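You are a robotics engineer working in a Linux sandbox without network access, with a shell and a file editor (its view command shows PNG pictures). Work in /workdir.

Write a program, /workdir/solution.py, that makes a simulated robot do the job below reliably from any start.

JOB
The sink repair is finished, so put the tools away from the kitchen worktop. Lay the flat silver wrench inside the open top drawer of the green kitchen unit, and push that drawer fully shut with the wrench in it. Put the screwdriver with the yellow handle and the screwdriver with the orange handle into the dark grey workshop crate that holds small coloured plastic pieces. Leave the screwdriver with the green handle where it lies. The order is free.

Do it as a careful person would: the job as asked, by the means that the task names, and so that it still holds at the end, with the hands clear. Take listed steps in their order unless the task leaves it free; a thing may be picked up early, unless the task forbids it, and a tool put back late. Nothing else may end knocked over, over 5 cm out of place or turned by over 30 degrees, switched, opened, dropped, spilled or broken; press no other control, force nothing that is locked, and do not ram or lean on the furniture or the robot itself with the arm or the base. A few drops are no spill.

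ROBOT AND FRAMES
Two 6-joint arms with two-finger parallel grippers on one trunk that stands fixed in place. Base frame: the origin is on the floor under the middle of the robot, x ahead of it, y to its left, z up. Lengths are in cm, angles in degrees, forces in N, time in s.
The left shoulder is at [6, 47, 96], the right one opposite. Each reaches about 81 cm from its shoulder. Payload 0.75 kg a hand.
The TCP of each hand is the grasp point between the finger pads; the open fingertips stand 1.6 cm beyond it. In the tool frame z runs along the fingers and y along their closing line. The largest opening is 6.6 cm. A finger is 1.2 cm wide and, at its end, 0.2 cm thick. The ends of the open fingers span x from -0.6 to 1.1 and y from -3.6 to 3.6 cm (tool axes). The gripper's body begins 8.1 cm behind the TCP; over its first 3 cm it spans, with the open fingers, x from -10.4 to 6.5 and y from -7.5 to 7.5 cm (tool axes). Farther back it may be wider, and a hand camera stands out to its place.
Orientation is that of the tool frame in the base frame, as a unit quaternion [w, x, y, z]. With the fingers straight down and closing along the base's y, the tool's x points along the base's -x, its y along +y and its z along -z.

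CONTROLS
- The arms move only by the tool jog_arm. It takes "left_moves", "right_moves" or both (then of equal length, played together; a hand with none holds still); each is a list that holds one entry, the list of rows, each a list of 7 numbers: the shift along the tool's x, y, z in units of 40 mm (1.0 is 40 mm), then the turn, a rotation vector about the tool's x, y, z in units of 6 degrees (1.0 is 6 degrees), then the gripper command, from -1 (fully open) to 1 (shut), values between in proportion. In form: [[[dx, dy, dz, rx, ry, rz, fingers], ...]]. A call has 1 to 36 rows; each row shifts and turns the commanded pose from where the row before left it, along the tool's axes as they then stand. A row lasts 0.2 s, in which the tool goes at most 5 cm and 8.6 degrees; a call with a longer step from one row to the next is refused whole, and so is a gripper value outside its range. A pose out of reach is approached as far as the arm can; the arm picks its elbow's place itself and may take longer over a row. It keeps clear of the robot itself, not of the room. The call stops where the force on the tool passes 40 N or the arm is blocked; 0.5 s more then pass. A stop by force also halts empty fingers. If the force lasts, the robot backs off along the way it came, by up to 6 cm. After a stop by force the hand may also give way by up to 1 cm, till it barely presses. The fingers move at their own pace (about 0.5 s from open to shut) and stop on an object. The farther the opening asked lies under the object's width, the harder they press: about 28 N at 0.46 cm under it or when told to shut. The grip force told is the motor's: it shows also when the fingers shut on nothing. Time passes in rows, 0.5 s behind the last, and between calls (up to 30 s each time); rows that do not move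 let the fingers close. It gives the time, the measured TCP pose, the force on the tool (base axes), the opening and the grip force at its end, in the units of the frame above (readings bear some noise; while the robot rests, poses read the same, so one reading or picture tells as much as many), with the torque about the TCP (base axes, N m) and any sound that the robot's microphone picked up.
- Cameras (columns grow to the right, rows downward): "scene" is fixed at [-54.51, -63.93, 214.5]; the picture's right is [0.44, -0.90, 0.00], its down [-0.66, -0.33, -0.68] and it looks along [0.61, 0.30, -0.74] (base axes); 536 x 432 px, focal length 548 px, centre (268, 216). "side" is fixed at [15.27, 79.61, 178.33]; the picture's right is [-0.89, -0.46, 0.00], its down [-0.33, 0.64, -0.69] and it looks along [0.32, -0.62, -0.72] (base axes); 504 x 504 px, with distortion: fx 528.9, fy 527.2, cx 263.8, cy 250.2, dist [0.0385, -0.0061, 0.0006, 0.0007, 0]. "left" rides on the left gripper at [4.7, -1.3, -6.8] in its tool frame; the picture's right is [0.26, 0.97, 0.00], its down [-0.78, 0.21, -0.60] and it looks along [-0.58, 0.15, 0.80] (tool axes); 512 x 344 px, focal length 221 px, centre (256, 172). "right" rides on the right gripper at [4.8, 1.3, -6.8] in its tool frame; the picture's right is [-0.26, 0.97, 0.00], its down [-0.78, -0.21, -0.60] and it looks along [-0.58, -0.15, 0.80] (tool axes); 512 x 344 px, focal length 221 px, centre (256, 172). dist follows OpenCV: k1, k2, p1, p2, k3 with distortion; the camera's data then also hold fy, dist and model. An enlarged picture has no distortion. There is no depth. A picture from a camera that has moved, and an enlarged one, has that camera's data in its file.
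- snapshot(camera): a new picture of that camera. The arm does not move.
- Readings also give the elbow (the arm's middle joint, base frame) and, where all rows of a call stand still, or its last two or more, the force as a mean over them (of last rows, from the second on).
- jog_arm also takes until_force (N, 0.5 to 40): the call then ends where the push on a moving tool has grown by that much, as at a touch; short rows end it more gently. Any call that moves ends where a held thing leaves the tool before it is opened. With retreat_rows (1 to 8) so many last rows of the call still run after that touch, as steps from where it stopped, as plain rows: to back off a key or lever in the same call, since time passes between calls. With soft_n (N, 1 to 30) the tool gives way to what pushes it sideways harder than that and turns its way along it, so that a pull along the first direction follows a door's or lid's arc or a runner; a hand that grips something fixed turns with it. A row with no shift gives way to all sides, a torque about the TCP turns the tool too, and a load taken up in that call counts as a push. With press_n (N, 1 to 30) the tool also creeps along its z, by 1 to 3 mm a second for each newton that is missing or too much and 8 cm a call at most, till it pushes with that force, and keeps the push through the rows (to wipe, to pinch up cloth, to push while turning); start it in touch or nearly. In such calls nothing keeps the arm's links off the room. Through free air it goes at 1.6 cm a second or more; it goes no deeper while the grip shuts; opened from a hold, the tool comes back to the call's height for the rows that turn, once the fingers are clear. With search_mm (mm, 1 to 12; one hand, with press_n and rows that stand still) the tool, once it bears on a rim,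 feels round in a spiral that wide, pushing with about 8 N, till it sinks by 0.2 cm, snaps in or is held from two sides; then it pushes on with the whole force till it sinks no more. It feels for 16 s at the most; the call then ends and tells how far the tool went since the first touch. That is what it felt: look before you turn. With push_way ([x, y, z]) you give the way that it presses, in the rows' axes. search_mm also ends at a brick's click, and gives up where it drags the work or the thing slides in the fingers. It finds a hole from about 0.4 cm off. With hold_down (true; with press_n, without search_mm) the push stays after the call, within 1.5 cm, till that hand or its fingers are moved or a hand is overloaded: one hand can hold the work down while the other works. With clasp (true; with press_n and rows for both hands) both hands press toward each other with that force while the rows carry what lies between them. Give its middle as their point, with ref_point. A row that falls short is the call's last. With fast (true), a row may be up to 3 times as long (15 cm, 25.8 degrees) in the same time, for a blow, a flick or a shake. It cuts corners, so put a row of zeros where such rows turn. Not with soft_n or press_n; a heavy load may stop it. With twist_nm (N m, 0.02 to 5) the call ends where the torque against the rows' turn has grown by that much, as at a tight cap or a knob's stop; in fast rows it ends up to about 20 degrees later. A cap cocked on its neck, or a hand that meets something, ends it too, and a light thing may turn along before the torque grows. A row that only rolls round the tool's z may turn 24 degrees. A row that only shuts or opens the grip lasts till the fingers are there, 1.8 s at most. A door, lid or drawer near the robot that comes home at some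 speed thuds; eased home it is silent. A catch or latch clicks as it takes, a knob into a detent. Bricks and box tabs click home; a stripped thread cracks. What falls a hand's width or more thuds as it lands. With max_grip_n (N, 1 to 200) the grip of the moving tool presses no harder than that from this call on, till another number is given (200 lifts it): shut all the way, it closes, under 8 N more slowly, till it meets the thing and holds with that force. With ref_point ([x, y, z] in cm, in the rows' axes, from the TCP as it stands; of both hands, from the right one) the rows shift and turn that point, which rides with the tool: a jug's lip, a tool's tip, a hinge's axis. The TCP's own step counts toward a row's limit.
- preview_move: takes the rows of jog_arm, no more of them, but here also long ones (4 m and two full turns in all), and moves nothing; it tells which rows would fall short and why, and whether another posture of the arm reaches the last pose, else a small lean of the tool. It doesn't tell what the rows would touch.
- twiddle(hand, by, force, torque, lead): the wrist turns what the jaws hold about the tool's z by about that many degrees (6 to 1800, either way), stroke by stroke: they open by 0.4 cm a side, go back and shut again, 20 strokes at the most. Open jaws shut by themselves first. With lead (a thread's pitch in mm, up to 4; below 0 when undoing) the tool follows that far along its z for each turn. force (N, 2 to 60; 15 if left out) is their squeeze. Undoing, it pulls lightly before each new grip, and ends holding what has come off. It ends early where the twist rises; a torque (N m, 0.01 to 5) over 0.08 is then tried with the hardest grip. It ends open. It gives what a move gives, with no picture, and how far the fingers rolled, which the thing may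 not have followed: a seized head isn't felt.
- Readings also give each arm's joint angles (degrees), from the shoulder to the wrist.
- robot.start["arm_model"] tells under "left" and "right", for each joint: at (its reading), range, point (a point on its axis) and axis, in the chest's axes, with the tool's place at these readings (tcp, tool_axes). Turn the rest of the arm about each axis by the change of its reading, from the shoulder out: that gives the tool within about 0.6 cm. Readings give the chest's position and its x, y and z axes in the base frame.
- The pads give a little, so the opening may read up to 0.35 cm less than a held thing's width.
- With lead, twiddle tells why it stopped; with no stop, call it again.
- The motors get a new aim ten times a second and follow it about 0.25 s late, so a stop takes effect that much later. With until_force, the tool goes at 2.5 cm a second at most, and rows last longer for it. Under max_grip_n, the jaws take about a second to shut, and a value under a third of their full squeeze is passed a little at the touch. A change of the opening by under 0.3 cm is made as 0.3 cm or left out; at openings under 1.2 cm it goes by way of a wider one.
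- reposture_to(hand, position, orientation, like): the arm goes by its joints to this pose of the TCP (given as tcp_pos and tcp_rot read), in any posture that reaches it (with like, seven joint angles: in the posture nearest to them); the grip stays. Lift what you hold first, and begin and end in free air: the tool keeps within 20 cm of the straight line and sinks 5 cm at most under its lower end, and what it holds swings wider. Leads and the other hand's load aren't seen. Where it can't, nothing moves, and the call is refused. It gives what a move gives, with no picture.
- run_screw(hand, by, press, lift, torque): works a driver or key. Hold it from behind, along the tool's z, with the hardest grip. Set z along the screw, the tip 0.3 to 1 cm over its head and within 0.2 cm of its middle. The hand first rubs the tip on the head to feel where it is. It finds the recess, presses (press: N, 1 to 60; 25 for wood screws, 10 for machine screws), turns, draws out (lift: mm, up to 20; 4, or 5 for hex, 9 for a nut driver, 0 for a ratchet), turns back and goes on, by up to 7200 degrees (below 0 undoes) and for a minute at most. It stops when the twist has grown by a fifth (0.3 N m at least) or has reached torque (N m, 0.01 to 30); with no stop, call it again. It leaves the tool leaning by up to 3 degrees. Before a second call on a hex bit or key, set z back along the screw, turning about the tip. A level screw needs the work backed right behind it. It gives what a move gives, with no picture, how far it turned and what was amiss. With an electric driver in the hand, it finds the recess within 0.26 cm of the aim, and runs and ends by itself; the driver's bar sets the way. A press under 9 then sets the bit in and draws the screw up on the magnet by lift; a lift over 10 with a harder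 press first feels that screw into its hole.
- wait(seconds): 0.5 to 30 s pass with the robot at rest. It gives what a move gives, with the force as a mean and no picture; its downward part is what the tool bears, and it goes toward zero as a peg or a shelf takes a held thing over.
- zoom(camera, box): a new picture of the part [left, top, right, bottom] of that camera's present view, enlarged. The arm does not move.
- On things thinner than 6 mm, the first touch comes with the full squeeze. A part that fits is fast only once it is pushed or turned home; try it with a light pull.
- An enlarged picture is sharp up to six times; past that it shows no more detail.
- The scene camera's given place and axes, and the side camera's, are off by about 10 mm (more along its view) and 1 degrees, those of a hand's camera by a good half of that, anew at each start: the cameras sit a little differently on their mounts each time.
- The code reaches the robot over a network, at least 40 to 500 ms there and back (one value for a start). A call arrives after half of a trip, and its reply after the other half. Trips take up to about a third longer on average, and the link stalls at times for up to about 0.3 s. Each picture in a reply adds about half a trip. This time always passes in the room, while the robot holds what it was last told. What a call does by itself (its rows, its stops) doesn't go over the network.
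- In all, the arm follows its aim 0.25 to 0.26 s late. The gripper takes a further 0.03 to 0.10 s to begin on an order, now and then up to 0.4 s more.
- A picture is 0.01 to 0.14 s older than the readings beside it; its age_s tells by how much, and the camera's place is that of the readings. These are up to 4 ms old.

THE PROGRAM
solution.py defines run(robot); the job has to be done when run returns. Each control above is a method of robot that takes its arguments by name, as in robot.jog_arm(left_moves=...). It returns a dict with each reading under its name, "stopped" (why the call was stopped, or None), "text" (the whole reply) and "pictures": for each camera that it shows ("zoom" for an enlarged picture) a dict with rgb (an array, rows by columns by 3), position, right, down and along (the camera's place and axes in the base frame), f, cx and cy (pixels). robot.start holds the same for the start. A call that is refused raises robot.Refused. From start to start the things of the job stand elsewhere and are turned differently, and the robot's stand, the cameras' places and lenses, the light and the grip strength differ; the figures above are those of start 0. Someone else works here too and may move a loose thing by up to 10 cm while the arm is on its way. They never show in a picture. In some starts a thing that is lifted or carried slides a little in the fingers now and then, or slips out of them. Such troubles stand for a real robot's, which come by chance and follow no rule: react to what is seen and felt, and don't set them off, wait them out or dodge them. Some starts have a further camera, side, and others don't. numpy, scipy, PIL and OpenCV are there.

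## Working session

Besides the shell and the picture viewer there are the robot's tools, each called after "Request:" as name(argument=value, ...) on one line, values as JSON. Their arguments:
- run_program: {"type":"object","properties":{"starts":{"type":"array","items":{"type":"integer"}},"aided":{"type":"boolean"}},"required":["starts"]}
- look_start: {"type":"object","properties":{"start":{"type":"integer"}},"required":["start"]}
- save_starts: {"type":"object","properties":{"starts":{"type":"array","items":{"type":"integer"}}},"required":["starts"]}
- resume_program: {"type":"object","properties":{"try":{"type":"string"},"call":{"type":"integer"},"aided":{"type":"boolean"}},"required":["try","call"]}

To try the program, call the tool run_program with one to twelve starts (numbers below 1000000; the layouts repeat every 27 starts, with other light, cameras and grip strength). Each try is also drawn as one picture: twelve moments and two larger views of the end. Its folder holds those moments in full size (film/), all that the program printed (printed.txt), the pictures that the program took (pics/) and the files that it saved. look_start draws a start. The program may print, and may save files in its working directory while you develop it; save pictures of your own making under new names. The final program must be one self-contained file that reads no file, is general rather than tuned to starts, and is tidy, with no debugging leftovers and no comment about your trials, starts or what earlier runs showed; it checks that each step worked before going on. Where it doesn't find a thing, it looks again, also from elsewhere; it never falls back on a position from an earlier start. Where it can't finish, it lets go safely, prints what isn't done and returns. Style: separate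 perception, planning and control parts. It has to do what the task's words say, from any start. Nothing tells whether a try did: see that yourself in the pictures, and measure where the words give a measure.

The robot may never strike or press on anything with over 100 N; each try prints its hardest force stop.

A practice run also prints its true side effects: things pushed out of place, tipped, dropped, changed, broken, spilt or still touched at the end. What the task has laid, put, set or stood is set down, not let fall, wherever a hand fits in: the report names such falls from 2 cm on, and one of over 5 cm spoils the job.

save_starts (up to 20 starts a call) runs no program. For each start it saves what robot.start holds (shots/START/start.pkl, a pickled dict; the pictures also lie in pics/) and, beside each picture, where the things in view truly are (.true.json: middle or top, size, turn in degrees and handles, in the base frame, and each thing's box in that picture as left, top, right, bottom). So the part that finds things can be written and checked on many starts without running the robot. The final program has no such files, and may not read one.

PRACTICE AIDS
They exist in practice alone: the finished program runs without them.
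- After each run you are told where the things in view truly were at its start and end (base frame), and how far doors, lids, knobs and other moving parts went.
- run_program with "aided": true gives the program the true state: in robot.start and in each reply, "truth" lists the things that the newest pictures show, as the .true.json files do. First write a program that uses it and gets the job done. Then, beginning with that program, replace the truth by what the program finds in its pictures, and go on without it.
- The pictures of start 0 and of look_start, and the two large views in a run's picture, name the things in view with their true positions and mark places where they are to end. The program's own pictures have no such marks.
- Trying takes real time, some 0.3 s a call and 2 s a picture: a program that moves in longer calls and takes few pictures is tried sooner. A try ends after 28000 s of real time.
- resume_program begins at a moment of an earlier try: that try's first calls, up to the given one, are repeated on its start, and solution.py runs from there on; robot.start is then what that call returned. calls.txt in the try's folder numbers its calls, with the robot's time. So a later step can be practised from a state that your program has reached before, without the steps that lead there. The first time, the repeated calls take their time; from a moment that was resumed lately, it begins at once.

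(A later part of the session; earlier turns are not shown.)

```bash
cd /workdir && cat dev/src/40_job.py
```

```text
# ======================================================================================
# The job
# ======================================================================================

@dataclass(frozen=True)
class Tool:
    """How to find, grip and carry one of the tools."""
    name: str
    find: object        # (view, zone) -> Thing or None
    plan_grasp: object  # (arm, room, thing) -> Grasp or None
    outline: object     # grasp -> its points in tool axes
    widths: tuple       # least and greatest opening of a good grip
    opening: float      # with which the fingers come down
    squeeze: float      # force with which it is carried
    lift: float         # how far it goes straight up before it is carried off
    period: float       # 180 if its two ends need not be told apart


WRENCH = Tool("wrench", find_wrench, plan_wrench_grasp, held_wrench_points, (0.8, 2.5), 4.0, 40, 3.8, 180)
SCREWDRIVERS = [Tool(f"{colour} screwdriver", partial(find_screwdriver, colour=colour),
                     plan_screwdriver_grasp, held_screwdriver_points, (1.7, 2.7), 5.2, 7, 1.5, 360)
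                for colour in ("orange", "yellow")]


class Job:
    """The right hand serves the drawer and the left one the crate."""

    def __init__(self, robot):
        self.link = Link(robot)
        self.left, self.right = Hand(self.link, "left"), Hand(self.link, "right")
        pictures = robot.start["pictures"]
        self.cameras = {hand: HandCamera(pictures[hand.side]) for hand in (self.left, self.right)}
        scene = View.of(pictures["scene"])
        self.scene_axes = levelling_turn(scene, 1.0) @ scene.axes
        self.scene_error = np.zeros(3)  # places as the scene camera sees them, less the left hand's
        self.room = Room(np.inf)
        self.loads = {}     # for each hand, the tool and the grasp that it took last
        self.last_held = {}  # for each tool that was lifted, where the fingers last had it
        self.in_place = set()   # tools that were last seen in their places, or lost right over them
        self.laid = set()       # those of them that were set down there

    # ---- looking

    def overview(self):
        view = View.of(self.link.picture("scene"))
        return replace(view, position=view.position - self.scene_error, axes=self.scene_axes)

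    def glance(self, hand):
        """The view from where the hand is."""
        self.open(hand)
        picture = self.link.picture(hand.side)
        view, hand.arm.play = self.cameras[hand].view(picture, hand.read_pose, self.room.crate)
        LOG.view(view, hand)  #DEV
        return view

    def look(self, hand, target, distance=31.0, swing=0.0):
        """The view of a target from above; it also tells where the edge is for this hand."""
        self.open(hand)
        self.travel(hand, plan_look(hand.arm, self.room, target, distance, swing))
        view = self.glance(hand)
        edge, clarity = find_edge(view, self.room.edge, 3.5)
        if clarity > 0.45:
            self.room.edge = edge
        return view

    def search(self, hand, name, find, guess, spots, distance):
        """Look at the guess and at each spot, then again from the sides, till `find` tells of something."""
        targets = spots if guess is None else [guess] + spots
        for swing in (0, 35, -35):
            for target in targets:
                try:
                    found = find(self.look(hand, target, distance, swing))
                except OutOfReach:
                    continue
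                LOG('search', name, target, found, LOG.best)  #DEV
                if found is not None:
                    return found
        raise Missing(f"the {name} is not to be seen")

    def worktop(self, *hands):
        """The part of the worktop that one of these hands might reach."""
        shoulders = np.array([hand.arm.shoulder[:2] for hand in hands])
        return Zone(np.array([self.room.edge - 1, -110]), np.array([self.room.edge + 33, 110]), WORKTOP,
                    admits=lambda points: length(points[..., None, :2] - shoulders).min(-1) < 81)

    def home_of(self, tool):
        """The floor of the drawer or the crate."""
        room = self.room
        if tool is WRENCH:
            middle = np.array([room.edge - 28, room.drawer.middle])
            return Zone.around(middle, 30, DRAWER_FLOOR,
                               admits=lambda points: room.depth_in_drawer(points) > DRAWER_WALL + 1)
        return Zone.around(room.crate.middle, 25, CRATE_FLOOR + PIECE_HEIGHT / 2,
                           admits=lambda points: room.depth_in_crate(points) > 1)

    def spot(self, tool, view):
        """Where the view shows the tool: on the worktop or, once it has been lifted, in its home."""
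        room = self.room
        hands = [self.right] if tool is WRENCH else [self.left, self.right]
        things = [tool.find(view.without_crate(room.crate, 0.5), self.worktop(*hands))]
        if tool in self.last_held:
            if tool is WRENCH:
                slab = box_points([room.edge - 1, room.edge + 40], [-130, 0], [WORKTOP - SLAB, WORKTOP])
                view = view.without(slab)
            things.append(tool.find(view, self.home_of(tool)))
        return max(filter(None, things), key=lambda thing: thing.score, default=None)

    def locate(self, hand, tool, guess=None):
        """Where the tool lies, as the hand's camera sees it from near by."""
        LOG.tag = 'locate ' + tool.name  #DEV
        room, y = self.room, hand.arm.shoulder[1]
        shares = (0.7, 1.1, 0.3, -0.1) if tool is WRENCH else (0.3, -0.1, 0.7, 1.1)
        spots = [np.array([room.edge + 8, share * y, WORKTOP]) for share in shares]
        if tool in self.last_held:
            spots.insert(0, np.array([*self.last_held[tool].middle[:2], WORKTOP]))
            spots.insert(1, np.array([room.edge - 10, room.drawer.middle + 8, DRAWER_FLOOR])
                         if tool is WRENCH else room.crate.middle)
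        guess = guess or self.spot(tool, self.overview())

        def agree(first, second):
            return first is not None and second is not None and length(first.middle - second.middle) < 6

        def find(view):
            thing = self.spot(tool, view)
            if thing is None or agree(thing, guess):
                return thing
            again = self.spot(tool, self.look(hand, thing.middle, swing=12))
            return again if agree(again, thing) else None

        thing = self.search(hand, tool.name, find, guess and guess.middle, spots, 31.0)
        if self.is_in_place(tool, thing):
            self.in_place.add(tool)
        else:
            self.in_place.discard(tool)
        return thing

    def survey(self):
        """Find the worktop's edge and the crate, and let each camera see its fingers against the wall."""
        LOG.tag = 'survey'  #DEV
        scene = self.overview()
        edge, clarity = find_edge(scene, 60.0, 25.0)
        for hand in (self.left, self.right):
            if clarity < 0.3:
                edge, clarity = find_edge(self.glance(hand), 60.0, 25.0)
        if clarity < 0.3:
            raise Setback("the worktop is not to be seen")
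        self.room.edge = edge
        self.room.crate = find_crate(scene, self.worktop(self.left))
        LOG('survey', edge, clarity, self.room.crate)  #DEV
        for hand in (self.left, self.right):
            self.travel(hand, plan_rest(hand.arm, swing=0, heading=-25, pitch=58))
            self.glance(hand)
            self.park(hand)

    def survey_drawer(self):
        """Find the open drawer, then look at it again with its nearer end in full view."""
        LOG.tag = 'drawer'  #DEV
        hand, room = self.right, self.room
        y = hand.arm.shoulder[1]
        find = partial(find_drawer, zone=self.before_unit())
        spots = [np.array([room.edge - 18, y + aside, DRAWER_TOP]) for aside in (-13, -33, 7)]
        room.drawer = drawer = self.search(hand, "open drawer", find, None, spots, 45.0)
        target = np.array([drawer.front + 10, drawer.middle + 14, DRAWER_TOP])
        if length(target - spots[0]) > 6:
            room.drawer = find(self.look(hand, target, 45.0)) or drawer
        LOG('drawer', room.drawer)  #DEV

    def before_unit(self):
        """Where the front of an open drawer may be."""
        corner = np.array([self.room.edge, self.right.arm.shoulder[1]])
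        return Zone(corner + [-45, -60], corner + [-6, 30], DRAWER_TOP)

    def survey_crate(self, scenes, tool, thing):
        """The scene camera sees the crate best; a tool that the left hand has just located
        tells how far off that camera is. The hand's own view adds to the map of the pieces."""
        LOG.tag = 'crate'  #DEV
        hand, room = self.left, self.room
        for scene in scenes:
            twin = tool.find(scene.without_crate(room.crate, 0.5), Zone.around(thing.middle, 3.2, WORKTOP))
            LOG('twin', twin, LOG.best)  #DEV
            if twin is not None and twin.score > 0.66 and abs(wrap(twin.heading - thing.heading)) < 8:
                error = twin.middle - thing.middle
                self.scene_error = self.scene_error + error
                scenes = [replace(scene, position=scene.position - error) for scene in scenes]
                break
        sightings = [(scene, find_crate(scene, self.worktop(hand))) for scene in scenes]
        sightings = sorted((pair for pair in sightings if pair[1]), key=lambda pair: pair[1].score)
        LOG('scene error', self.scene_error, [pair[1] for pair in sightings])  #DEV
        if sightings:
            room.crate = sightings[-1][1]
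            view = self.look(hand, room.crate.middle - 5 * AHEAD, 38.0)
            crate = find_crate(view, Zone.around(room.crate.middle, 3.0, WORKTOP, room.crate.heading))
            LOG('hand crate', crate)  #DEV
            room.clutter = Clutter(*([(view, crate)] if crate else []), sightings[-1])
        else:
            self.search_crate()

    def search_crate(self):
        """Look for the crate with the left hand's camera alone."""
        hand, room = self.left, self.room

        def find(view):
            crate = find_crate(view, self.worktop(hand))
            return crate and (crate, Clutter((view, crate)))

        spots = [np.array([room.edge + 10, hand.arm.shoulder[1] + aside, WORKTOP]) for aside in (0, -20, 20)]
        room.crate, room.clutter = self.search(hand, "crate", find, None, spots, 42.0)

    def crate_has_moved(self):
        """Tells whether the scene camera sees the crate elsewhere now, and takes note of where."""
        LOG.tag = 'watch'  #DEV
        scene, crate = self.overview(), self.room.crate
        there = find_crate(scene, Zone.around(crate.middle, 1.0, WORKTOP, crate.heading))
        if there is not None and there.score > crate.score - 0.15:
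            return False
        now = find_crate(scene, Zone.around(crate.middle, 13.0, WORKTOP))
        LOG('watch', crate, there, now)  #DEV
        if now is None or there is not None and now.score < there.score + 0.12:
            return False
        self.room.crate = replace(now, heading=crate.heading + wrap(now.heading - crate.heading, 180))
        return True

    # ---- moving

    def open(self, hand):
        if not hand.is_open:
            hand.set_opening(FULL_OPENING)

    def travel(self, hand, goal, within=1.0):
        """Take the empty hand clear of everything to the goal."""
        *vias, _ = plan_route(hand.arm, self.room, hand.pose, goal, gripper_points(hand.opening))
        for pose in vias:
            hand.move(pose, within=1.5)
        hand.move(goal, within=within)

    def carry(self, hand, goal):
        """Take the loaded hand to the goal in one smooth move."""
        tool, grasp = self.loads[hand]
        outline = np.vstack([gripper_points(hand.opening), tool.outline(grasp)])
        for pace in (2.5, 1.5, 1.0, 1.0, 1.0):
            route = plan_route(hand.arm, self.room, hand.pose, goal, outline, loaded=True)
            LOG('carry', *[pose.position for pose in route])  #DEV
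            if hand.follow(route, pace):
                return hand.move(goal, within=1.5)
        raise Setback("the hand met something on its way")

    def park(self, hand):
        rest = plan_rest(hand.arm)
        if hand.pose.distance(rest)[0] > 4:
            self.travel(hand, rest, within=2.0)

    def approach(self, hand, tool, thing):
        """Bring the open hand over the thing and see that it still lies there. The near view
        tells best where it is sideways, but not lengthways."""
        confirmed = False
        for _ in range(5):
            grasp = tool.plan_grasp(hand.arm, self.room, thing)
            if grasp is None:
                raise OutOfReach(f"the {tool.name} is out of reach")
            LOG('grasp', tool.name, thing, 'pitch', grasp.pitch, 'skew', grasp.skew, 'cost', grasp.cost, grasp.pose.position)  #DEV
            self.travel(hand, grasp.hover, within=0.7)
            LOG.tag = 'hover ' + tool.name  #DEV
            floor = self.home_of(tool).height if self.is_in_place(tool, thing) else WORKTOP
            seen = tool.find(self.glance(hand), Zone.around(thing.middle, 3.5, floor, thing.heading))
            LOG('hover saw', seen, seen and thing.to_own(seen.middle), LOG.best)  #DEV
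            if seen is not None:
                along, across, _ = thing.to_own(seen.middle)
                turn = wrap(seen.heading - thing.heading, tool.period)
                if abs(across) < 1.8 and abs(turn) < 10 and (confirmed or abs(along) < 2.8):
                    seen.middle -= along * heading_vector(thing.heading + turn)
                    grasp = tool.plan_grasp(hand.arm, self.room, seen) or grasp
                    if hand.pose.distance(grasp.hover)[1] > 15:
                        self.travel(hand, grasp.hover, within=0.7)
                    return grasp
            if confirmed:
                return grasp
            before, thing = thing, self.locate(hand, tool, thing)
            confirmed = length(thing.middle - before.middle) < 1.2
        raise Setback(f"the {tool.name} is not where it was seen")

    def take(self, hand, tool, grasp):
        """From the hover, feel for the ground and grip the tool."""
        hand.set_opening(tool.opening + abs(grasp.skew) / 20)
        hand.move(grasp.pose.shifted(2.6 * UP), pace=1.0, within=0.5)
        hand.move(grasp.pose.shifted(0.9 * UP), pace=0.6, within=0.5)
        hand.press(-UP, 3, most=1.8)
        LOG('touch', hand.pose.position - grasp.pose.position)  #DEV
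        if hand.pose.position[2] - grasp.pose.position[2] > 1.2:
            raise Setback("the fingers came down on something")
        if not hand.grip(*tool.widths):
            raise Setback(f"the fingers missed the {tool.name}")
        LOG('grip', hand.opening)  #DEV
        self.loads[hand] = tool, grasp
        self.note_load(hand)

    def lift(self, hand):
        """Take the load off the ground. A round handle is held lightly, so that it is not
        squeezed away if it slips."""
        tool, _ = self.loads[hand]
        hand.ease(tool.squeeze)
        hand.rise(tool.lift)

    def note_load(self, hand):
        """Remember where the hand has its load now, or has just lost it."""
        tool, grasp = self.loads[hand]
        self.last_held[tool] = Thing(hand.pose.carry(grasp.middle[None])[0],
                                     heading_of(hand.pose.rotation @ grasp.axis))

    def note_loss(self, hand):
        tool, _ = self.loads[hand]
        self.note_load(hand)
        if self.home_of(tool).holds(self.last_held[tool].middle):
            self.in_place.add(tool)

    def lay(self, hand, rest, slack):
        """Lower the load till it rests, at `rest` or up to `slack` cm higher, and let go."""
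        hand.move(rest.shifted((slack + 0.6) * UP), pace=2.0, within=0.6)
        with suppress(Dropped):     # this near the ground it is as good as laid
            if not hand.press(-UP, 3, most=slack + 2.5):
                raise Setback("there is nothing under the load")
            LOG('laid', hand.pose.position - rest.position)  #DEV
            hand.release(1.0)
        self.note_load(hand)

    def put(self, hand, tool, entry, rest, slack):
        """Lay the load down in its home and back out."""
        self.lay(hand, rest, slack)
        self.laid.add(tool)
        self.in_place.add(tool)
        hand.rise(3.0)
        hand.move(entry, pace=1.5, within=2.0)

    def confirm(self, hand, tool):
        """See that the tool lies where it was laid, or at least in its home."""
        LOG.tag = 'check ' + tool.name  #DEV
        spot = self.last_held[tool]
        zone = Zone.around(spot.middle, 4.0, self.home_of(tool).height, spot.heading)
        seen = tool.find(self.look(hand, spot.middle), zone)
        LOG('check', spot, seen, LOG.best)  #DEV
        if seen is None and not self.is_in_place(tool, self.locate(hand, tool)):
            self.laid.discard(tool)
            raise Setback(f"the {tool.name} did not stay in its place")

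    def recover(self, hand):
        """Get the hand free and empty after a setback; a load goes back where it lay."""
        try:
            if hand.held_width is not None:
                rest = self.loads[hand][1].pose
                self.carry(hand, rest.shifted(3 * UP))
                self.lay(hand, rest, 0.5)
            if self.room.gaps(hand.pose.carry(gripper_points(hand.opening))).min() < 3:
                hand.set_opening(min(hand.opening + 1.0, FULL_OPENING))
                hand.rise(4.0)
        except Setback as setback:
            print(f"While clearing the {hand.side} hand: {setback}.")

    # ---- the steps

    def is_in_place(self, tool, thing):
        return thing.middle[2] < WORKTOP if tool is WRENCH else self.room.depth_in_crate(thing.middle) > 0

    def rake(self, hand, wrench):
        """Draw the wrench nearer, where the fingers can close square on it; tells where it lies then."""
        poses = plan_rake(hand.arm, self.room, wrench)
        if poses is None:
            return wrench
        hover, start, end = poses
        LOG('rake', start.position, end.position, hand.arm.reserve(start))  #DEV
        self.travel(hand, hover, within=0.7)
        hand.set_opening(RAKE_OPENING)
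        hand.move(start.shifted(1.2 * UP), pace=0.6, within=0.5)
        hand.press(-UP, 3, most=2.0)
        hand.drag(end)
        hand.rise(4.0)
        drawn = replace(wrench, middle=wrench.middle + end.position - start.position)
        return self.locate(hand, WRENCH, drawn)

    def fetch_wrench(self, hand, tool):
        if self.room.drawer is None:
            self.survey_drawer()
        wrench = self.locate(hand, tool)
        if tool in self.in_place:
            return
        grasp = plan_wrench_grasp(hand.arm, self.room, wrench)
        if grasp is None or abs(grasp.skew) > 12:
            wrench = self.rake(hand, wrench)
        grasp = self.approach(hand, tool, wrench)
        top, rest = plan_drawer_placement(hand.arm, self.room, grasp)
        self.take(hand, tool, grasp)
        self.lift(hand)
        self.carry(hand, top)
        self.put(hand, tool, top, rest, 1.0)

    def push_home(self, hand, home):
        """Ease the drawer in, harder if need be, till its catch clicks, then press it home
        lightly. Tells whether it is shut."""
        clicks = self.link.clicks

        def caught():
            return self.link.clicks > clicks

        def gap():
            return home.position[0] - hand.pose.position[0]

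        hand.follow([home.shifted(-4 * AHEAD)], pace=0.7)
        for force in (7, 14, 22, 30):
            hand.press(AHEAD, force, most=max(gap(), 0) + 3.0, until=caught)
        if caught():
            hand.press(AHEAD, 3, most=4.0)
        LOG('pushed', gap(), self.link.clicks - clicks)  #DEV
        return gap() < (3.5 if caught() else 1.5)

    def shut_drawer(self):
        hand, room = self.right, self.room
        above, before, home = plan_drawer_push(hand.arm, room)
        self.travel(hand, above)
        hand.set_opening(0.0)
        hand.move(before, pace=2.0)
        try:
            shut = self.push_home(hand, home)
        finally:
            back = min(14.0, hand.pose.position[0] - before.position[0])
            hand.move(hand.pose.shifted(-back * AHEAD), pace=2.0, within=2.0)
            hand.move(hand.pose.shifted(16 * UP), within=2.0)
        LOG.tag = 'shut'  #DEV
        view = self.look(hand, np.array([room.edge - 12, room.drawer.middle + 14, DRAWER_TOP]), 45.0)
        if not shut or find_drawer(view, self.before_unit()) is not None:
            raise Setback("the drawer is still open")
        room.drawer = None

    def relay(self, tool, thing):
        """The right hand shifts the screwdriver along the worktop into the left one's reach."""
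        hand = self.right
        self.park(self.left)
        grasp = self.approach(hand, tool, self.locate(hand, tool, thing))
        rest = plan_relay(hand.arm, self.left.arm, self.room, grasp)
        LOG('relay', rest.position, heading_of(rest.rotation @ grasp.axis), 'roll', np.degrees(np.arcsin(rest.rotation[2, 1])))  #DEV
        self.take(hand, tool, grasp)
        rest = rest.shifted((hand.pose.position - grasp.pose.position) * UP)
        hand.move(rest.shifted(0.4 * UP), pace=0.8, within=0.7)
        self.lay(hand, rest, 0.0)
        hand.rise(3.0)
        self.park(hand)
        return self.last_held[tool]

    def fetch_screwdriver(self, hand, tool):
        room = self.room
        self.park(self.right)
        self.park(hand)
        scene = self.overview()
        room.crate = room.crate or find_crate(scene, self.worktop(hand))
        if room.crate is None:
            self.search_crate()
        try:
            thing = self.locate(hand, tool, self.spot(tool, scene))
        except Missing:
            self.park(hand)
            thing = self.locate(self.right, tool)
            self.park(self.right)
        if tool in self.in_place:
            return
        grasp = tool.plan_grasp(hand.arm, room, thing)
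        if (grasp is None or grasp.cost > 4.5) and thing.middle[1] < 8:
            thing = self.relay(tool, thing)
            scene = self.overview()
            thing = self.locate(hand, tool, thing)
        self.survey_crate([self.overview(), scene], tool, thing)
        grasp = self.approach(hand, tool, thing)
        self.crate_has_moved()
        entry, rest = plan_crate_placement(hand.arm, room, grasp)
        self.take(hand, tool, grasp)
        hand.move(plan_draw_in(hand.arm, room, hand.pose, grasp), pace=0.8, within=0.5)
        self.lift(hand)
        self.carry(hand, entry)
        if self.crate_has_moved():
            entry, rest = plan_crate_placement(hand.arm, room, grasp)
            self.carry(hand, entry)
        self.put(hand, tool, entry, rest, PIECE_HEIGHT)

    def stow(self, tool):
        """Bring the tool to its home, unless it has fallen into it, and see that it lies there."""
        hand = self.right if tool is WRENCH else self.left
        fetch = self.fetch_wrench if tool is WRENCH else self.fetch_screwdriver
        if tool not in self.laid:
            fetch(hand, tool)
        if tool in self.laid:
            self.confirm(hand, tool)

    def settle_wrench(self):
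        """Take up a wrench that fell into the drawer, and lay it down properly."""
        hand = self.right
        wrench = self.locate(hand, WRENCH)
        if WRENCH in self.in_place:
            grasp = self.approach(hand, WRENCH, wrench)
            self.take(hand, WRENCH, grasp)
            self.lift(hand)
            self.put(hand, WRENCH, grasp.hover, grasp.pose, 0.6)
        self.stow(WRENCH)

    def attempt(self, aim, step, tries=6):
        while tries > 0:
            try:
                LOG('=====', aim)  #DEV
                step()
                return True
            except Setback as setback:
                print(f"While trying to {aim}: {setback}.")
                LOG('SETBACK', setback)  #DEV
                tries -= setback.weight
                if isinstance(setback, Dropped):
                    self.note_loss(setback.hand)
                for hand in (self.left, self.right):
                    self.recover(hand)
        print(f"Not done: {aim}.")
        return False


def run(robot):
    try: _run(robot)  #DEV
    finally: LOG.save()  #DEV
def _run(robot):  #DEV
    LOG.truth = robot.start.get('truth'); LOG.pic(robot.start, robot.start)  #DEV
    job = Job(robot)
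    if not job.attempt("find the worktop", job.survey):
        return
    job.attempt("lay the wrench in the drawer", partial(job.stow, WRENCH))
    if WRENCH in job.in_place - job.laid:
        job.attempt("lay the fallen wrench down properly", job.settle_wrench, tries=4)
    if WRENCH in job.in_place:
        job.attempt("shut the drawer", job.shut_drawer, tries=3)
    else:
        print("Not done: shut the drawer.")
    for tool in SCREWDRIVERS:
        job.attempt(f"put the {tool.name} into the crate", partial(job.stow, tool))
        if tool in job.in_place - job.laid:
            print(f"The {tool.name} fell into the crate instead of being set down.")
    for hand in (job.left, job.right):
        job.attempt(f"take the {hand.side} hand clear", partial(job.park, hand))
    LOG.tag = 'end'; job.overview()  #DEV
```

```bash
cd /workdir && sed -n 150,290p dev/src/20_planning.py; cat dev/src/30_control.py
```

```text
        inset, height = points[..., 0] - self.edge, points[..., 2] - WORKTOP
        in_crate, in_drawer = self.depth_in_crate(points), self.depth_in_drawer(points)
        elsewhere = (5 * ramp(np.abs(inset - LANE), 0.5, 3.5) + 3 * ramp(in_crate, -9, -5)
                     + 0.25 * np.maximum(height - 5, 0))
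        return np.select([in_crate > 3, (in_drawer > DRAWER_WALL) & (inset < LANE - 2)],
                         [1.0, 1 + 4 * ramp(in_drawer, 16, 10)], elsewhere)


def sample_way(*poses):
    """Closely spaced poses along straight ways through the given ones."""
    legs = []
    for start, goal in zip(poses, poses[1:]):
        far, turn = start.distance(goal)
        legs.append(start.towards(goal, np.linspace(0, 1, 2 + int(max(far / 2, turn / 8)))))
    return Pose(np.vstack([leg.position for leg in legs]), np.vstack([leg.rotation for leg in legs]))


def detours(arm, start, goal):
    """Lists of waypoints that lead over or round what may stand between two poses."""
    def via(along, turned, rise, back):
        place = start.position + along * (goal.position - start.position)
        place[2] = max(start.position[2], goal.position[2]) + rise
        return Pose(place - back * heading_vector(arm.bearing(place)),
                    start.towards(goal, [turned]).rotation[0])

    choices = product([0, 0.25, 0.5, 0.75, 1], [0, 0.5, 1], [0, 4, 9], [-4, 0, 4, 9])
    routes = [[via(*choice)] for choice in choices]
    for rise, back, pitch in product([0, 5, 12], [0, 6, 14], [20, 40]):
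        first, last, middle = via(0, 0, rise, back), via(1, 1, rise, back), via(0.5, 0, rise, back)
        neutral = Pose(middle.position, attitude(arm.bearing(middle.position), pitch))
        routes += [[neutral], [first, last], [first, neutral, last]]
    return routes


def lane_routes(room, start, goal):
    """Lists of waypoints that lead low along the worktop's front strip, then up to the goal."""
    low = max(start.position[2] + 1, WORKTOP + 4)
    routes = []
    for inset, along, turned in product([LANE, LANE - 1.5, LANE - 3], np.linspace(0, 1, 6), [0, 0.5, 1]):
        x, y = room.edge + inset, start.position[1] + along * (goal.position[1] - start.position[1])
        rotations = start.towards(goal, [turned * along, turned]).rotation
        routes.append([Pose(np.array([x, start.position[1], low]), start.rotation),
                       Pose(np.array([x, y, low]), rotations[0]),
                       Pose(np.array([x, y, max(low, goal.position[2])]), rotations[1])])
    return routes


def plan_route(arm, room, start, goal, outline, loaded=False):
    """Waypoints that take the hand (with the given outline) clear of the room to the goal.
    A load is kept low over the worktop as far as can be."""
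    def least_gaps(poses):
        return room.gaps(poses.carry(outline)).min((1, 2))

    ends = start.towards(goal, [0, 1])
    wanted_gaps = np.minimum(least_gaps(ends) - 0.1, 3.5)
    wanted_reserve = min(LEAST_RESERVE, arm.reserve(ends).min() - 0.1)

    def effort(way):
        steps = length(np.diff(way.position, axis=0))
        return steps @ (1 + loaded * room.hazard(way.position[1:]))

    routes = [[]] + (lane_routes(room, start, goal) if loaded else []) + detours(arm, start, goal)
    best_cost, best = np.inf, None
    for vias in routes:
        way = sample_way(start, *vias, goal)
        cost = effort(way) + 2 * len(vias)
        if cost >= best_cost or arm.reserve(way).min() < wanted_reserve:
            continue
        gaps = least_gaps(way)
        cost += 30 * np.maximum(wanted_gaps - gaps, 0).max()
        if cost < best_cost and (gaps >= np.minimum(wanted_gaps, 1.5)).all():
            best_cost, best = cost, vias + [goal]
        if not loaded and best_cost < start.distance(goal)[0] + 2:
            break
    if best is None:
        raise OutOfReach("there is no clear way for the hand")
    return best


def plan_rest(arm, swing=50, heading=50, pitch=15):
    """A pose high over the arm's shoulder, clear of everything. The arm's swing and the hand's
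    heading count outward, away from the other arm and from the scene camera's view of the work."""
    outward = np.sign(arm.shoulder[1])
    rotation = attitude(outward * heading, pitch)
    wrist = arm.shoulder + 22.0 * heading_vector(outward * swing) + 40.0 * UP
    return Pose(wrist + arm.hand * rotation[:, 2], rotation)


def plan_look(arm, room, target, distance, swing=0.0):
    """A pose from which the hand camera sees the target from above, between the fingertips."""
    pitch, turn, farther = combinations(np.arange(-20, 51, 2.5), [0, -12, 12, -25, 25], [0, 4, 8])
    rotation = attitude(arm.bearing(target) + swing + turn, pitch)
    camera, sight = np.array([4.7, 0.0, -6.8]), unit(np.array([-0.42, 0.0, 1.0]))
    poses = Pose(target - rotation @ camera - (rotation @ sight) * (distance + farther)[:, None],
                 rotation)
    outline = poses.carry(gripper_points(FULL_OPENING))
    over_things = (outline[..., 0] < room.edge + LANE) | (outline[..., 2] > WORKTOP + 13)
    clear = (room.gaps(outline).min((0, 2)) > 4) & over_things.all(-1)
    cost = ((pitch + 20) / 25) ** 2 + (turn / 15) ** 2 + farther / 4 + strain(arm.reserve(poses) - 1)
    cost[~clear] = np.inf
    if not np.isfinite(cost.min()):
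        raise OutOfReach("no place to look from")
    return poses[np.argmin(cost)]


@dataclass
class Grasp:
    pose: Pose          # fingertips on the ground, astride the thing
    hover: Pose         # just above that
    pitch: float        # lean of the fingers along the thing
    skew: float         # how far the closing fingers have to turn the thing
    axis: np.ndarray    # the held thing's heading, in tool axes
    middle: np.ndarray  # its middle, in tool axes
    cost: float


def choose_grasp(arm, room, thing, section, candidates, cost):
    """The cheapest of the candidates (flip, skew, pitch, roll, offset along the thing) that the
    arm reaches clear of all walls. `section` is the thing's width and thickness."""
    cost, flip, skew, pitch, roll, offset = np.array([cost, *candidates])[:, np.isfinite(cost)]
    width, thickness = section
    if not len(cost):
        return None
    rotation = attitude(thing.heading + flip + skew, pitch, roll)
    fingers = rotation[..., 2]
    above = -(fingertip_points(width) @ rotation[:, 2].T).min(0) - thickness / 2
    depth = above / -fingers[:, 2]
    held = thing.middle + offset[:, None] * heading_vector(thing.heading)
    poses = Pose(held - depth[:, None] * fingers, rotation)
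    hovers = poses.shifted(4.0 * UP - 1.3 * heading_vector(thing.heading + flip + skew))
    cost = cost + strain(np.minimum(arm.reserve(poses), arm.reserve(hovers) + 0.5))
    order = np.argsort(cost)[:np.isfinite(cost).sum()]
    outline = gripper_points(FULL_OPENING)
    for chunk in np.array_split(order, len(order) // 500 + 1):
        gaps = [room.wall_gap(places[chunk].carry(outline), thing.middle[2]) for places in (poses, hovers)]
        for index in chunk[np.minimum(*gaps) > 1.8]:
            lean = np.radians(pitch[index])
            axis = np.array([-np.cos(lean), 0.0, np.sin(lean)]) * np.cos(np.radians(flip[index]))
            return Grasp(poses[index], hovers[index], pitch[index], skew[index], axis,
                         depth[index] * UP - offset[index] * axis, cost[index])
    return None


# ======================================================================================
# Control
# ======================================================================================

class Link:
    """The robot, with its latest readings and the sounds that it has heard."""

    def __init__(self, robot):
        self.robot = robot
        self.readings = robot.start
        self.clicks = 0

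    def jog(self, side, rows, **options):
        try:
            self.readings = self.robot.jog_arm(**{f"{side}_moves": [rows]}, **options)
        except self.robot.Refused as refusal:
            raise Setback(f"a move was refused ({refusal})") from refusal
        self.clicks += any("click" in str(value) for name, value in self.readings.items()
                           if name != "text")
        LOG.jog(side, rows, options, self.readings, self.hands[side].arm.reserve(self.hands[side].pose))  #DEV
        return self.readings["stopped"]

    def picture(self, camera):
        return LOG.pic(self.robot.snapshot(camera=camera), self.readings)["pictures"][camera]  #DEV
        return self.robot.snapshot(camera=camera)["pictures"][camera]


class Hand:
    """Moves one hand to true poses, making up for the play and friction of its joints."""

    SHIFT_UNIT, TURN_UNIT, MOST_ROWS, FULL_SQUEEZE = 4.0, 6.0, 36, 200

    def __init__(self, link, side):
        self.link, self.side = link, side
        start = link.readings
        self.arm = ArmModel(start["arm_model"][side], np.array(start["chest position"]))
        self.fingers = -1.0
        self.held_width = None
        link.hands = getattr(link, 'hands', {}) | {side: self}  #DEV

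    @property
    def read_pose(self):
        w, x, y, z = self.link.readings[f"{self.side}_tcp_rot"]
        return Pose(np.array(self.link.readings[f"{self.side}_tcp_pos"]),
                    Rotation.from_quat([x, y, z, w]).as_matrix())

    @property
    def pose(self):
        read = self.read_pose
        return Pose(read.position + SAG, read.rotation @ self.arm.play)

    @property
    def opening(self):
        return self.link.readings[f"{self.side}_width"]

    @property
    def is_open(self):
        return self.opening > FULL_OPENING - 0.1

    def _jog(self, steps, **options):
        rows = [[*map(float, step), self.fingers] for step in steps]
        stopped = self.link.jog(self.side, rows, **options)
        if self.held_width is not None and (self.opening < 0.4 * self.held_width
                                            or "left the tool" in (stopped or "")):
            self.held_width = None
            raise Dropped(self)
        return stopped

    def _pushing(self, way, force):
        return {"press_n": force, "push_way": [float(part) for part in self.pose.rotation.T @ way]}

    def follow(self, route, pace, **options):
        """Go through the poses without a halt, at `pace` cm a row; tells whether nothing stopped it."""
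        poses = [self.read_pose]
        poses += [Pose(pose.position - SAG, pose.rotation @ self.arm.play.T) for pose in route]
        steps = []
        for start, goal in zip(poses, poses[1:]):
            far, turn = start.distance(goal)
            way = start.towards(goal, np.linspace(0, 1, 2 + int(max(far / pace, turn / min(7.0, 3 * pace)))))
            before = np.swapaxes(way.rotation[:-1], 1, 2)
            shifts = (before @ np.diff(way.position, axis=0)[..., None])[..., 0]
            turns = Rotation.from_matrix(before @ way.rotation[1:]).as_rotvec(degrees=True)
            steps += list(np.hstack([shifts / self.SHIFT_UNIT, turns / self.TURN_UNIT]))
        return not any(self._jog(steps[first:first + self.MOST_ROWS], **options)
                       for first in range(0, len(steps), self.MOST_ROWS))

    def move(self, goal, pace=3.0, within=1.0):
        """Go straight to the goal, and close in till it is near enough. Near full stretch the
        joints' friction alone can read as a stop, so there the hand creeps on more often."""
        moves = stops = 0
        while moves < 5:
            far, turn = self.pose.distance(goal)
            if far < within and turn < 3.0:
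                return
            if stops > (14 if self.arm.reserve(self.pose) < 3.5 else 1):
                raise Setback("the hand met something on its way")
            if self.follow([goal], pace if far > 3 else min(pace, 0.8)):
                moves += 1
            else:
                stops += 1
                pace = min(pace, 1.5)
        far, turn = self.pose.distance(goal)
        if far > within + 1.5 or turn > 8.0:
            raise Setback("the hand did not get to its place")

    def rise(self, height):
        """Straight up by that much, giving up reach where the arm would be stretched."""
        goal = self.pose.shifted(height * UP)
        inward = -heading_vector(self.arm.bearing(goal.position))
        wanted = min(self.arm.reserve(self.pose) - 0.3, 2.5)
        for _ in range(12):
            if self.arm.reserve(goal) < wanted:
                goal = goal.shifted(0.3 * inward)
        self.move(goal, pace=1.0, within=0.8)

    def set_opening(self, opening):
        self.fingers = float(np.clip(1 - 2 * opening / FULL_OPENING, -1, 1))
        self._jog(np.zeros((1, 6)), max_grip_n=self.FULL_SQUEEZE)

    def press(self, way, force, most, until=lambda: False):
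        """Creep along `way` till the hand bears on something, or `until` holds; tells whether
        that happens within `most` cm."""
        start = self.pose.position
        still = 0
        for _ in range(int(5 + 3 * most)):
            before = self.pose
            if until() or self._jog(np.zeros((3, 6)), **self._pushing(way, force)):
                return True
            still = still + 1 if (self.pose.position - before.position) @ way < 0.06 else 0
            if still == 2:
                return True
            if (self.pose.position - start) @ way > most:
                break
        return False

    def drag(self, goal):
        """Draw the fingertips along the ground to the goal."""
        for _ in range(6):
            rest = (goal.position - self.pose.position) * [1, 1, 0]
            if length(rest) > 1.5:
                self.follow([self.pose.shifted(rest)], 0.5, **self._pushing(-UP, 3))

    def grip(self, narrowest, widest):
        """Shut the fingers; tells whether they hold something of the right width."""
        self.set_opening(0.0)
        self._jog(np.zeros((2, 6)))
        if narrowest < self.opening < widest:
            self.held_width = self.opening
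        return self.held_width is not None

    def ease(self, squeeze):
        """Go on holding with no more than this force."""
        self._jog(np.zeros((2, 6)), max_grip_n=squeeze)

    def release(self, gap):
        """Open the fingers by `gap`."""
        self.held_width = None
        self.set_opening(self.opening + gap)
        self._jog(np.zeros((2, 6)))
```

```bash
cd /workdir && cat dev/t_push.py dev/t_push2.py dev/exp.py dev/x_drop4.py dev/lg.py dev/pv.py; ls runs | tail -15
```

```text
import sys,pickle,numpy as np
sys.path.insert(0,'/workdir/dev'); import truth, lib as S
from scipy.spatial.transform import Rotation as Ro
rng=np.random.default_rng(0); seen={}
for n in range(27):
    st=pickle.load(open(f'shots/{n}/start.pkl','rb')); o=truth.parse(S,truth.things(n))
    key=(round(o['edge']),round(o['drawer'].middle))
    if key in seen: continue
    seen[key]=1; out=[]
    R=S.ArmModel(st['arm_model']['right'],np.array(st['chest position']))
    for de in (-1.5,0,1,2,3):
        R.play=Ro.from_rotvec(rng.normal(size=3)*2,degrees=True).as_matrix()
        room=S.Room(o['edge']+de,None,S.Drawer(o['drawer'].front+de,o['drawer'].middle-abs(de)))
        try:
            a,b,h=S.plan_drawer_push(R,room); f=h.rotation[:,2]
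            out.append('y%+.0f h%.0f p%.0f/%.0f r%.1f g%.1f'%(h.position[1]-room.drawer.middle,S.heading_of(f),np.degrees(np.arccos(-b.rotation[2,2])),np.degrees(np.arccos(-f[2])),R.reserve(h),min(S.outside(room.edge-p[0],88-p[2]) for p in h.carry(S.gripper_points(0.)))))
        except S.Setback as e: out.append('--')
    print(n,key,' | '.join(out))
import sys,time,pickle,numpy as np
sys.path.insert(0,'/workdir/dev'); import truth, lib as S
from lib import *
np.set_printoptions(precision=1,suppress=True)
n=4
st=pickle.load(open(f'shots/{n}/start.pkl','rb')); o=truth.parse(S,truth.things(n))
arm=S.ArmModel(st['arm_model']['right'],np.array(st['chest position']))
room=S.Room(o['edge'],o['crate'],o['drawer']); drawer=room.drawer
def pushing(x, y, heading, pitch):
    rotation = attitude(heading, pitch)
    return Pose(np.array([x, y, PULL_HEIGHT - 1]) - rotation @ (FINGERTIP * UP), rotation)
for side, heading, pitch in zip(*combinations([-1, 1], [0, -15, -30], [35,45, 65])):
    y = drawer.middle + side * (PULL_LENGTH / 2 + 6)
    before = pushing(drawer.front - 4.0, y, heading, pitch)
    above = before.shifted((DRAWER_TOP + 8 - PULL_HEIGHT) * UP)
    home = pushing(room.edge + RECESS, y, max(heading, -15), 65)
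    print(side,heading,pitch,np.array([arm.reserve(p) for p in (above,before,home)]),arm.reserve(sample_way(above, before, home)).min().round(1),Room(np.inf).clearance(sample_way(above, before).carry(gripper_points(0.0))).min().round(1))
# python3 dev/exp.py FILE : solution.py = dev build + the run() in FILE (for resumed experiments)
import sys
lib=open('/workdir/dev/lib.py').read()
open('/workdir/solution.py','w').write(lib[:lib.index('def run(robot):')]+open(sys.argv[1]).read())
def run(robot):
    LOG.truth = None; LOG.pic(robot.start, robot.start)
    try: _run(robot)
    finally: LOG.save()
def _run(robot):
    job = Job(robot)
    done=set(); put=job.put
    def put2(hand, tool, entry, rest, slack):
        if tool not in done and tool is SCREWDRIVERS[0]:
            done.add(tool); hand.release(1.5); raise Dropped(hand)
        return put(hand, tool, entry, rest, slack)
    job.put=put2
    job.attempt("find the worktop", job.survey)
    job.put_away(WRENCH, "drawer")
    job.attempt("shut the drawer", job.shut_drawer, tries=3)
    job.put_away(SCREWDRIVERS[0], "crate")
    for hand in (job.left, job.right):
        job.attempt(f"take the {hand.side} hand clear", partial(job.park, hand))
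# python3 dev/lg.py RUN START [before] : non-jog lines, plus jog lines before setbacks and with sounds
import sys,glob,re
d=glob.glob(f'/workdir/runs/{int(sys.argv[1]):03d}_start{sys.argv[2]}')[0]; B=int(sys.argv[3]) if len(sys.argv)>3 else 4
L=open(d+'/log.txt').read().splitlines(); keep=set()
for i,l in enumerate(L):
    if not l.startswith(('    jog','  view')): keep.add(i)
    if 'SETBACK' in l or 'thud' in l or 'stopped' in l: keep|=set(range(max(i-B,0),i+1))
for i in sorted(keep):
    l=L[i].replace('Thing(middle=array(','').replace('heading=','h').replace('score=','s').replace('np.float64','').replace(' screwdriver','')
    l=re.sub(r'(\d+\.\d\d)\d+',r'\1',l); l=re.sub(r'\s+',' ',l); print(i,l[:170])
# python3 dev/pv.py RUN idx... : montage of logged pictures with truth drawn through the estimated view
import sys,glob,pickle,numpy as np,cv2
sys.path.insert(0,'/workdir/dev'); import lib as S
def load(run):
    run,_,st=str(run).partition('/'); d=glob.glob(f'/workdir/runs/{int(run):03d}_start{st or "*"}')[0]
    return pickle.load(open(d+'/pics.pkl','rb'))
def things(t): return t['things'] if isinstance(t,dict) else (t or [])
def view(P,V,i):
    tag,pics,truth,rd=P[i]; cam=list(pics)[0]; v=S.View.of(pics[cam])
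    if i in V:
        pos,ax,h=V[i]; v=S.replace(v,position=pos,axes=ax,hidden=np.unpackbits(h)[:v.hidden.size].reshape(v.hidden.shape).astype(bool))
    return v
def draw(v,truth,im=None):
    im=v.rgb.copy() if im is None else im
    def line(a,b,c):
        p=np.linspace(a,b,20); p=p[(p-v.position)@v.axes[:,2]>1]
        if len(p)>1: cv2.polylines(im,[np.int32(np.clip(v.pixels(p),-9999,9999))],False,c,1)
    for t in things(truth):
        if 'centre' not in t: continue
        c=np.array(t['centre'])
        if t['name']=='screwdriver': a=S.heading_vector(0. if abs(t['yaw']-82)<1 else t['yaw']-90.); line(c,c+9*a,(0,0,255)); line(c-9*a,c,(0,255,255))
        if 'wrench' in t['name']: a=S.heading_vector(t['yaw']-90.); line(c-10.5*a,c+10.5*a,(255,0,255))
        if 'crate' in t['name']:
            T=S.Thing(c,t['yaw']); q=T.to_world(np.array([[20,15,6],[-20,15,6],[-20,-15,6],[20,-15,6.]]))
            for k in range(4): line(q[k],q[k-1],(0,255,0))
    return im
def montage(ims,C,out='/workdir/dev/g.png'):
    h=max(i.shape[0] for i in ims); w=max(i.shape[1] for i in ims); R=(len(ims)+C-1)//C
    M=np.zeros((R*h,C*w,3),np.uint8)
    for i,im in enumerate(ims): M[i//C*h:i//C*h+im.shape[0],i%C*w:i%C*w+im.shape[1]]=im
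    cv2.imwrite(out,M[...,::-1])
if __name__=='__main__':
    ims=[]
    for a in sys.argv[1:]:
        run,idx=a.split(':'); P,V=load(run)
        for i in map(int,idx.split(',')):
            v=view(P,V,i); im=draw(v,P[i][2]); e=v.hidden^cv2.erode(np.uint8(v.hidden),np.ones((3,3))).astype(bool); im[e]=(255,0,0)
            cv2.putText(im,f'{run}:{i} {P[i][0]}',(3,14),0,0.45,(0,255,255),1); ims.append(im)
    montage(ims,min(3,len(ims)))
031_start223
031_start224
031_start225
031_start227
031_start228
032_start216
033_start246
033_start259
033_start260
033_start261
033_start262
033_start265
033_start267
033_start268
034_start23
```

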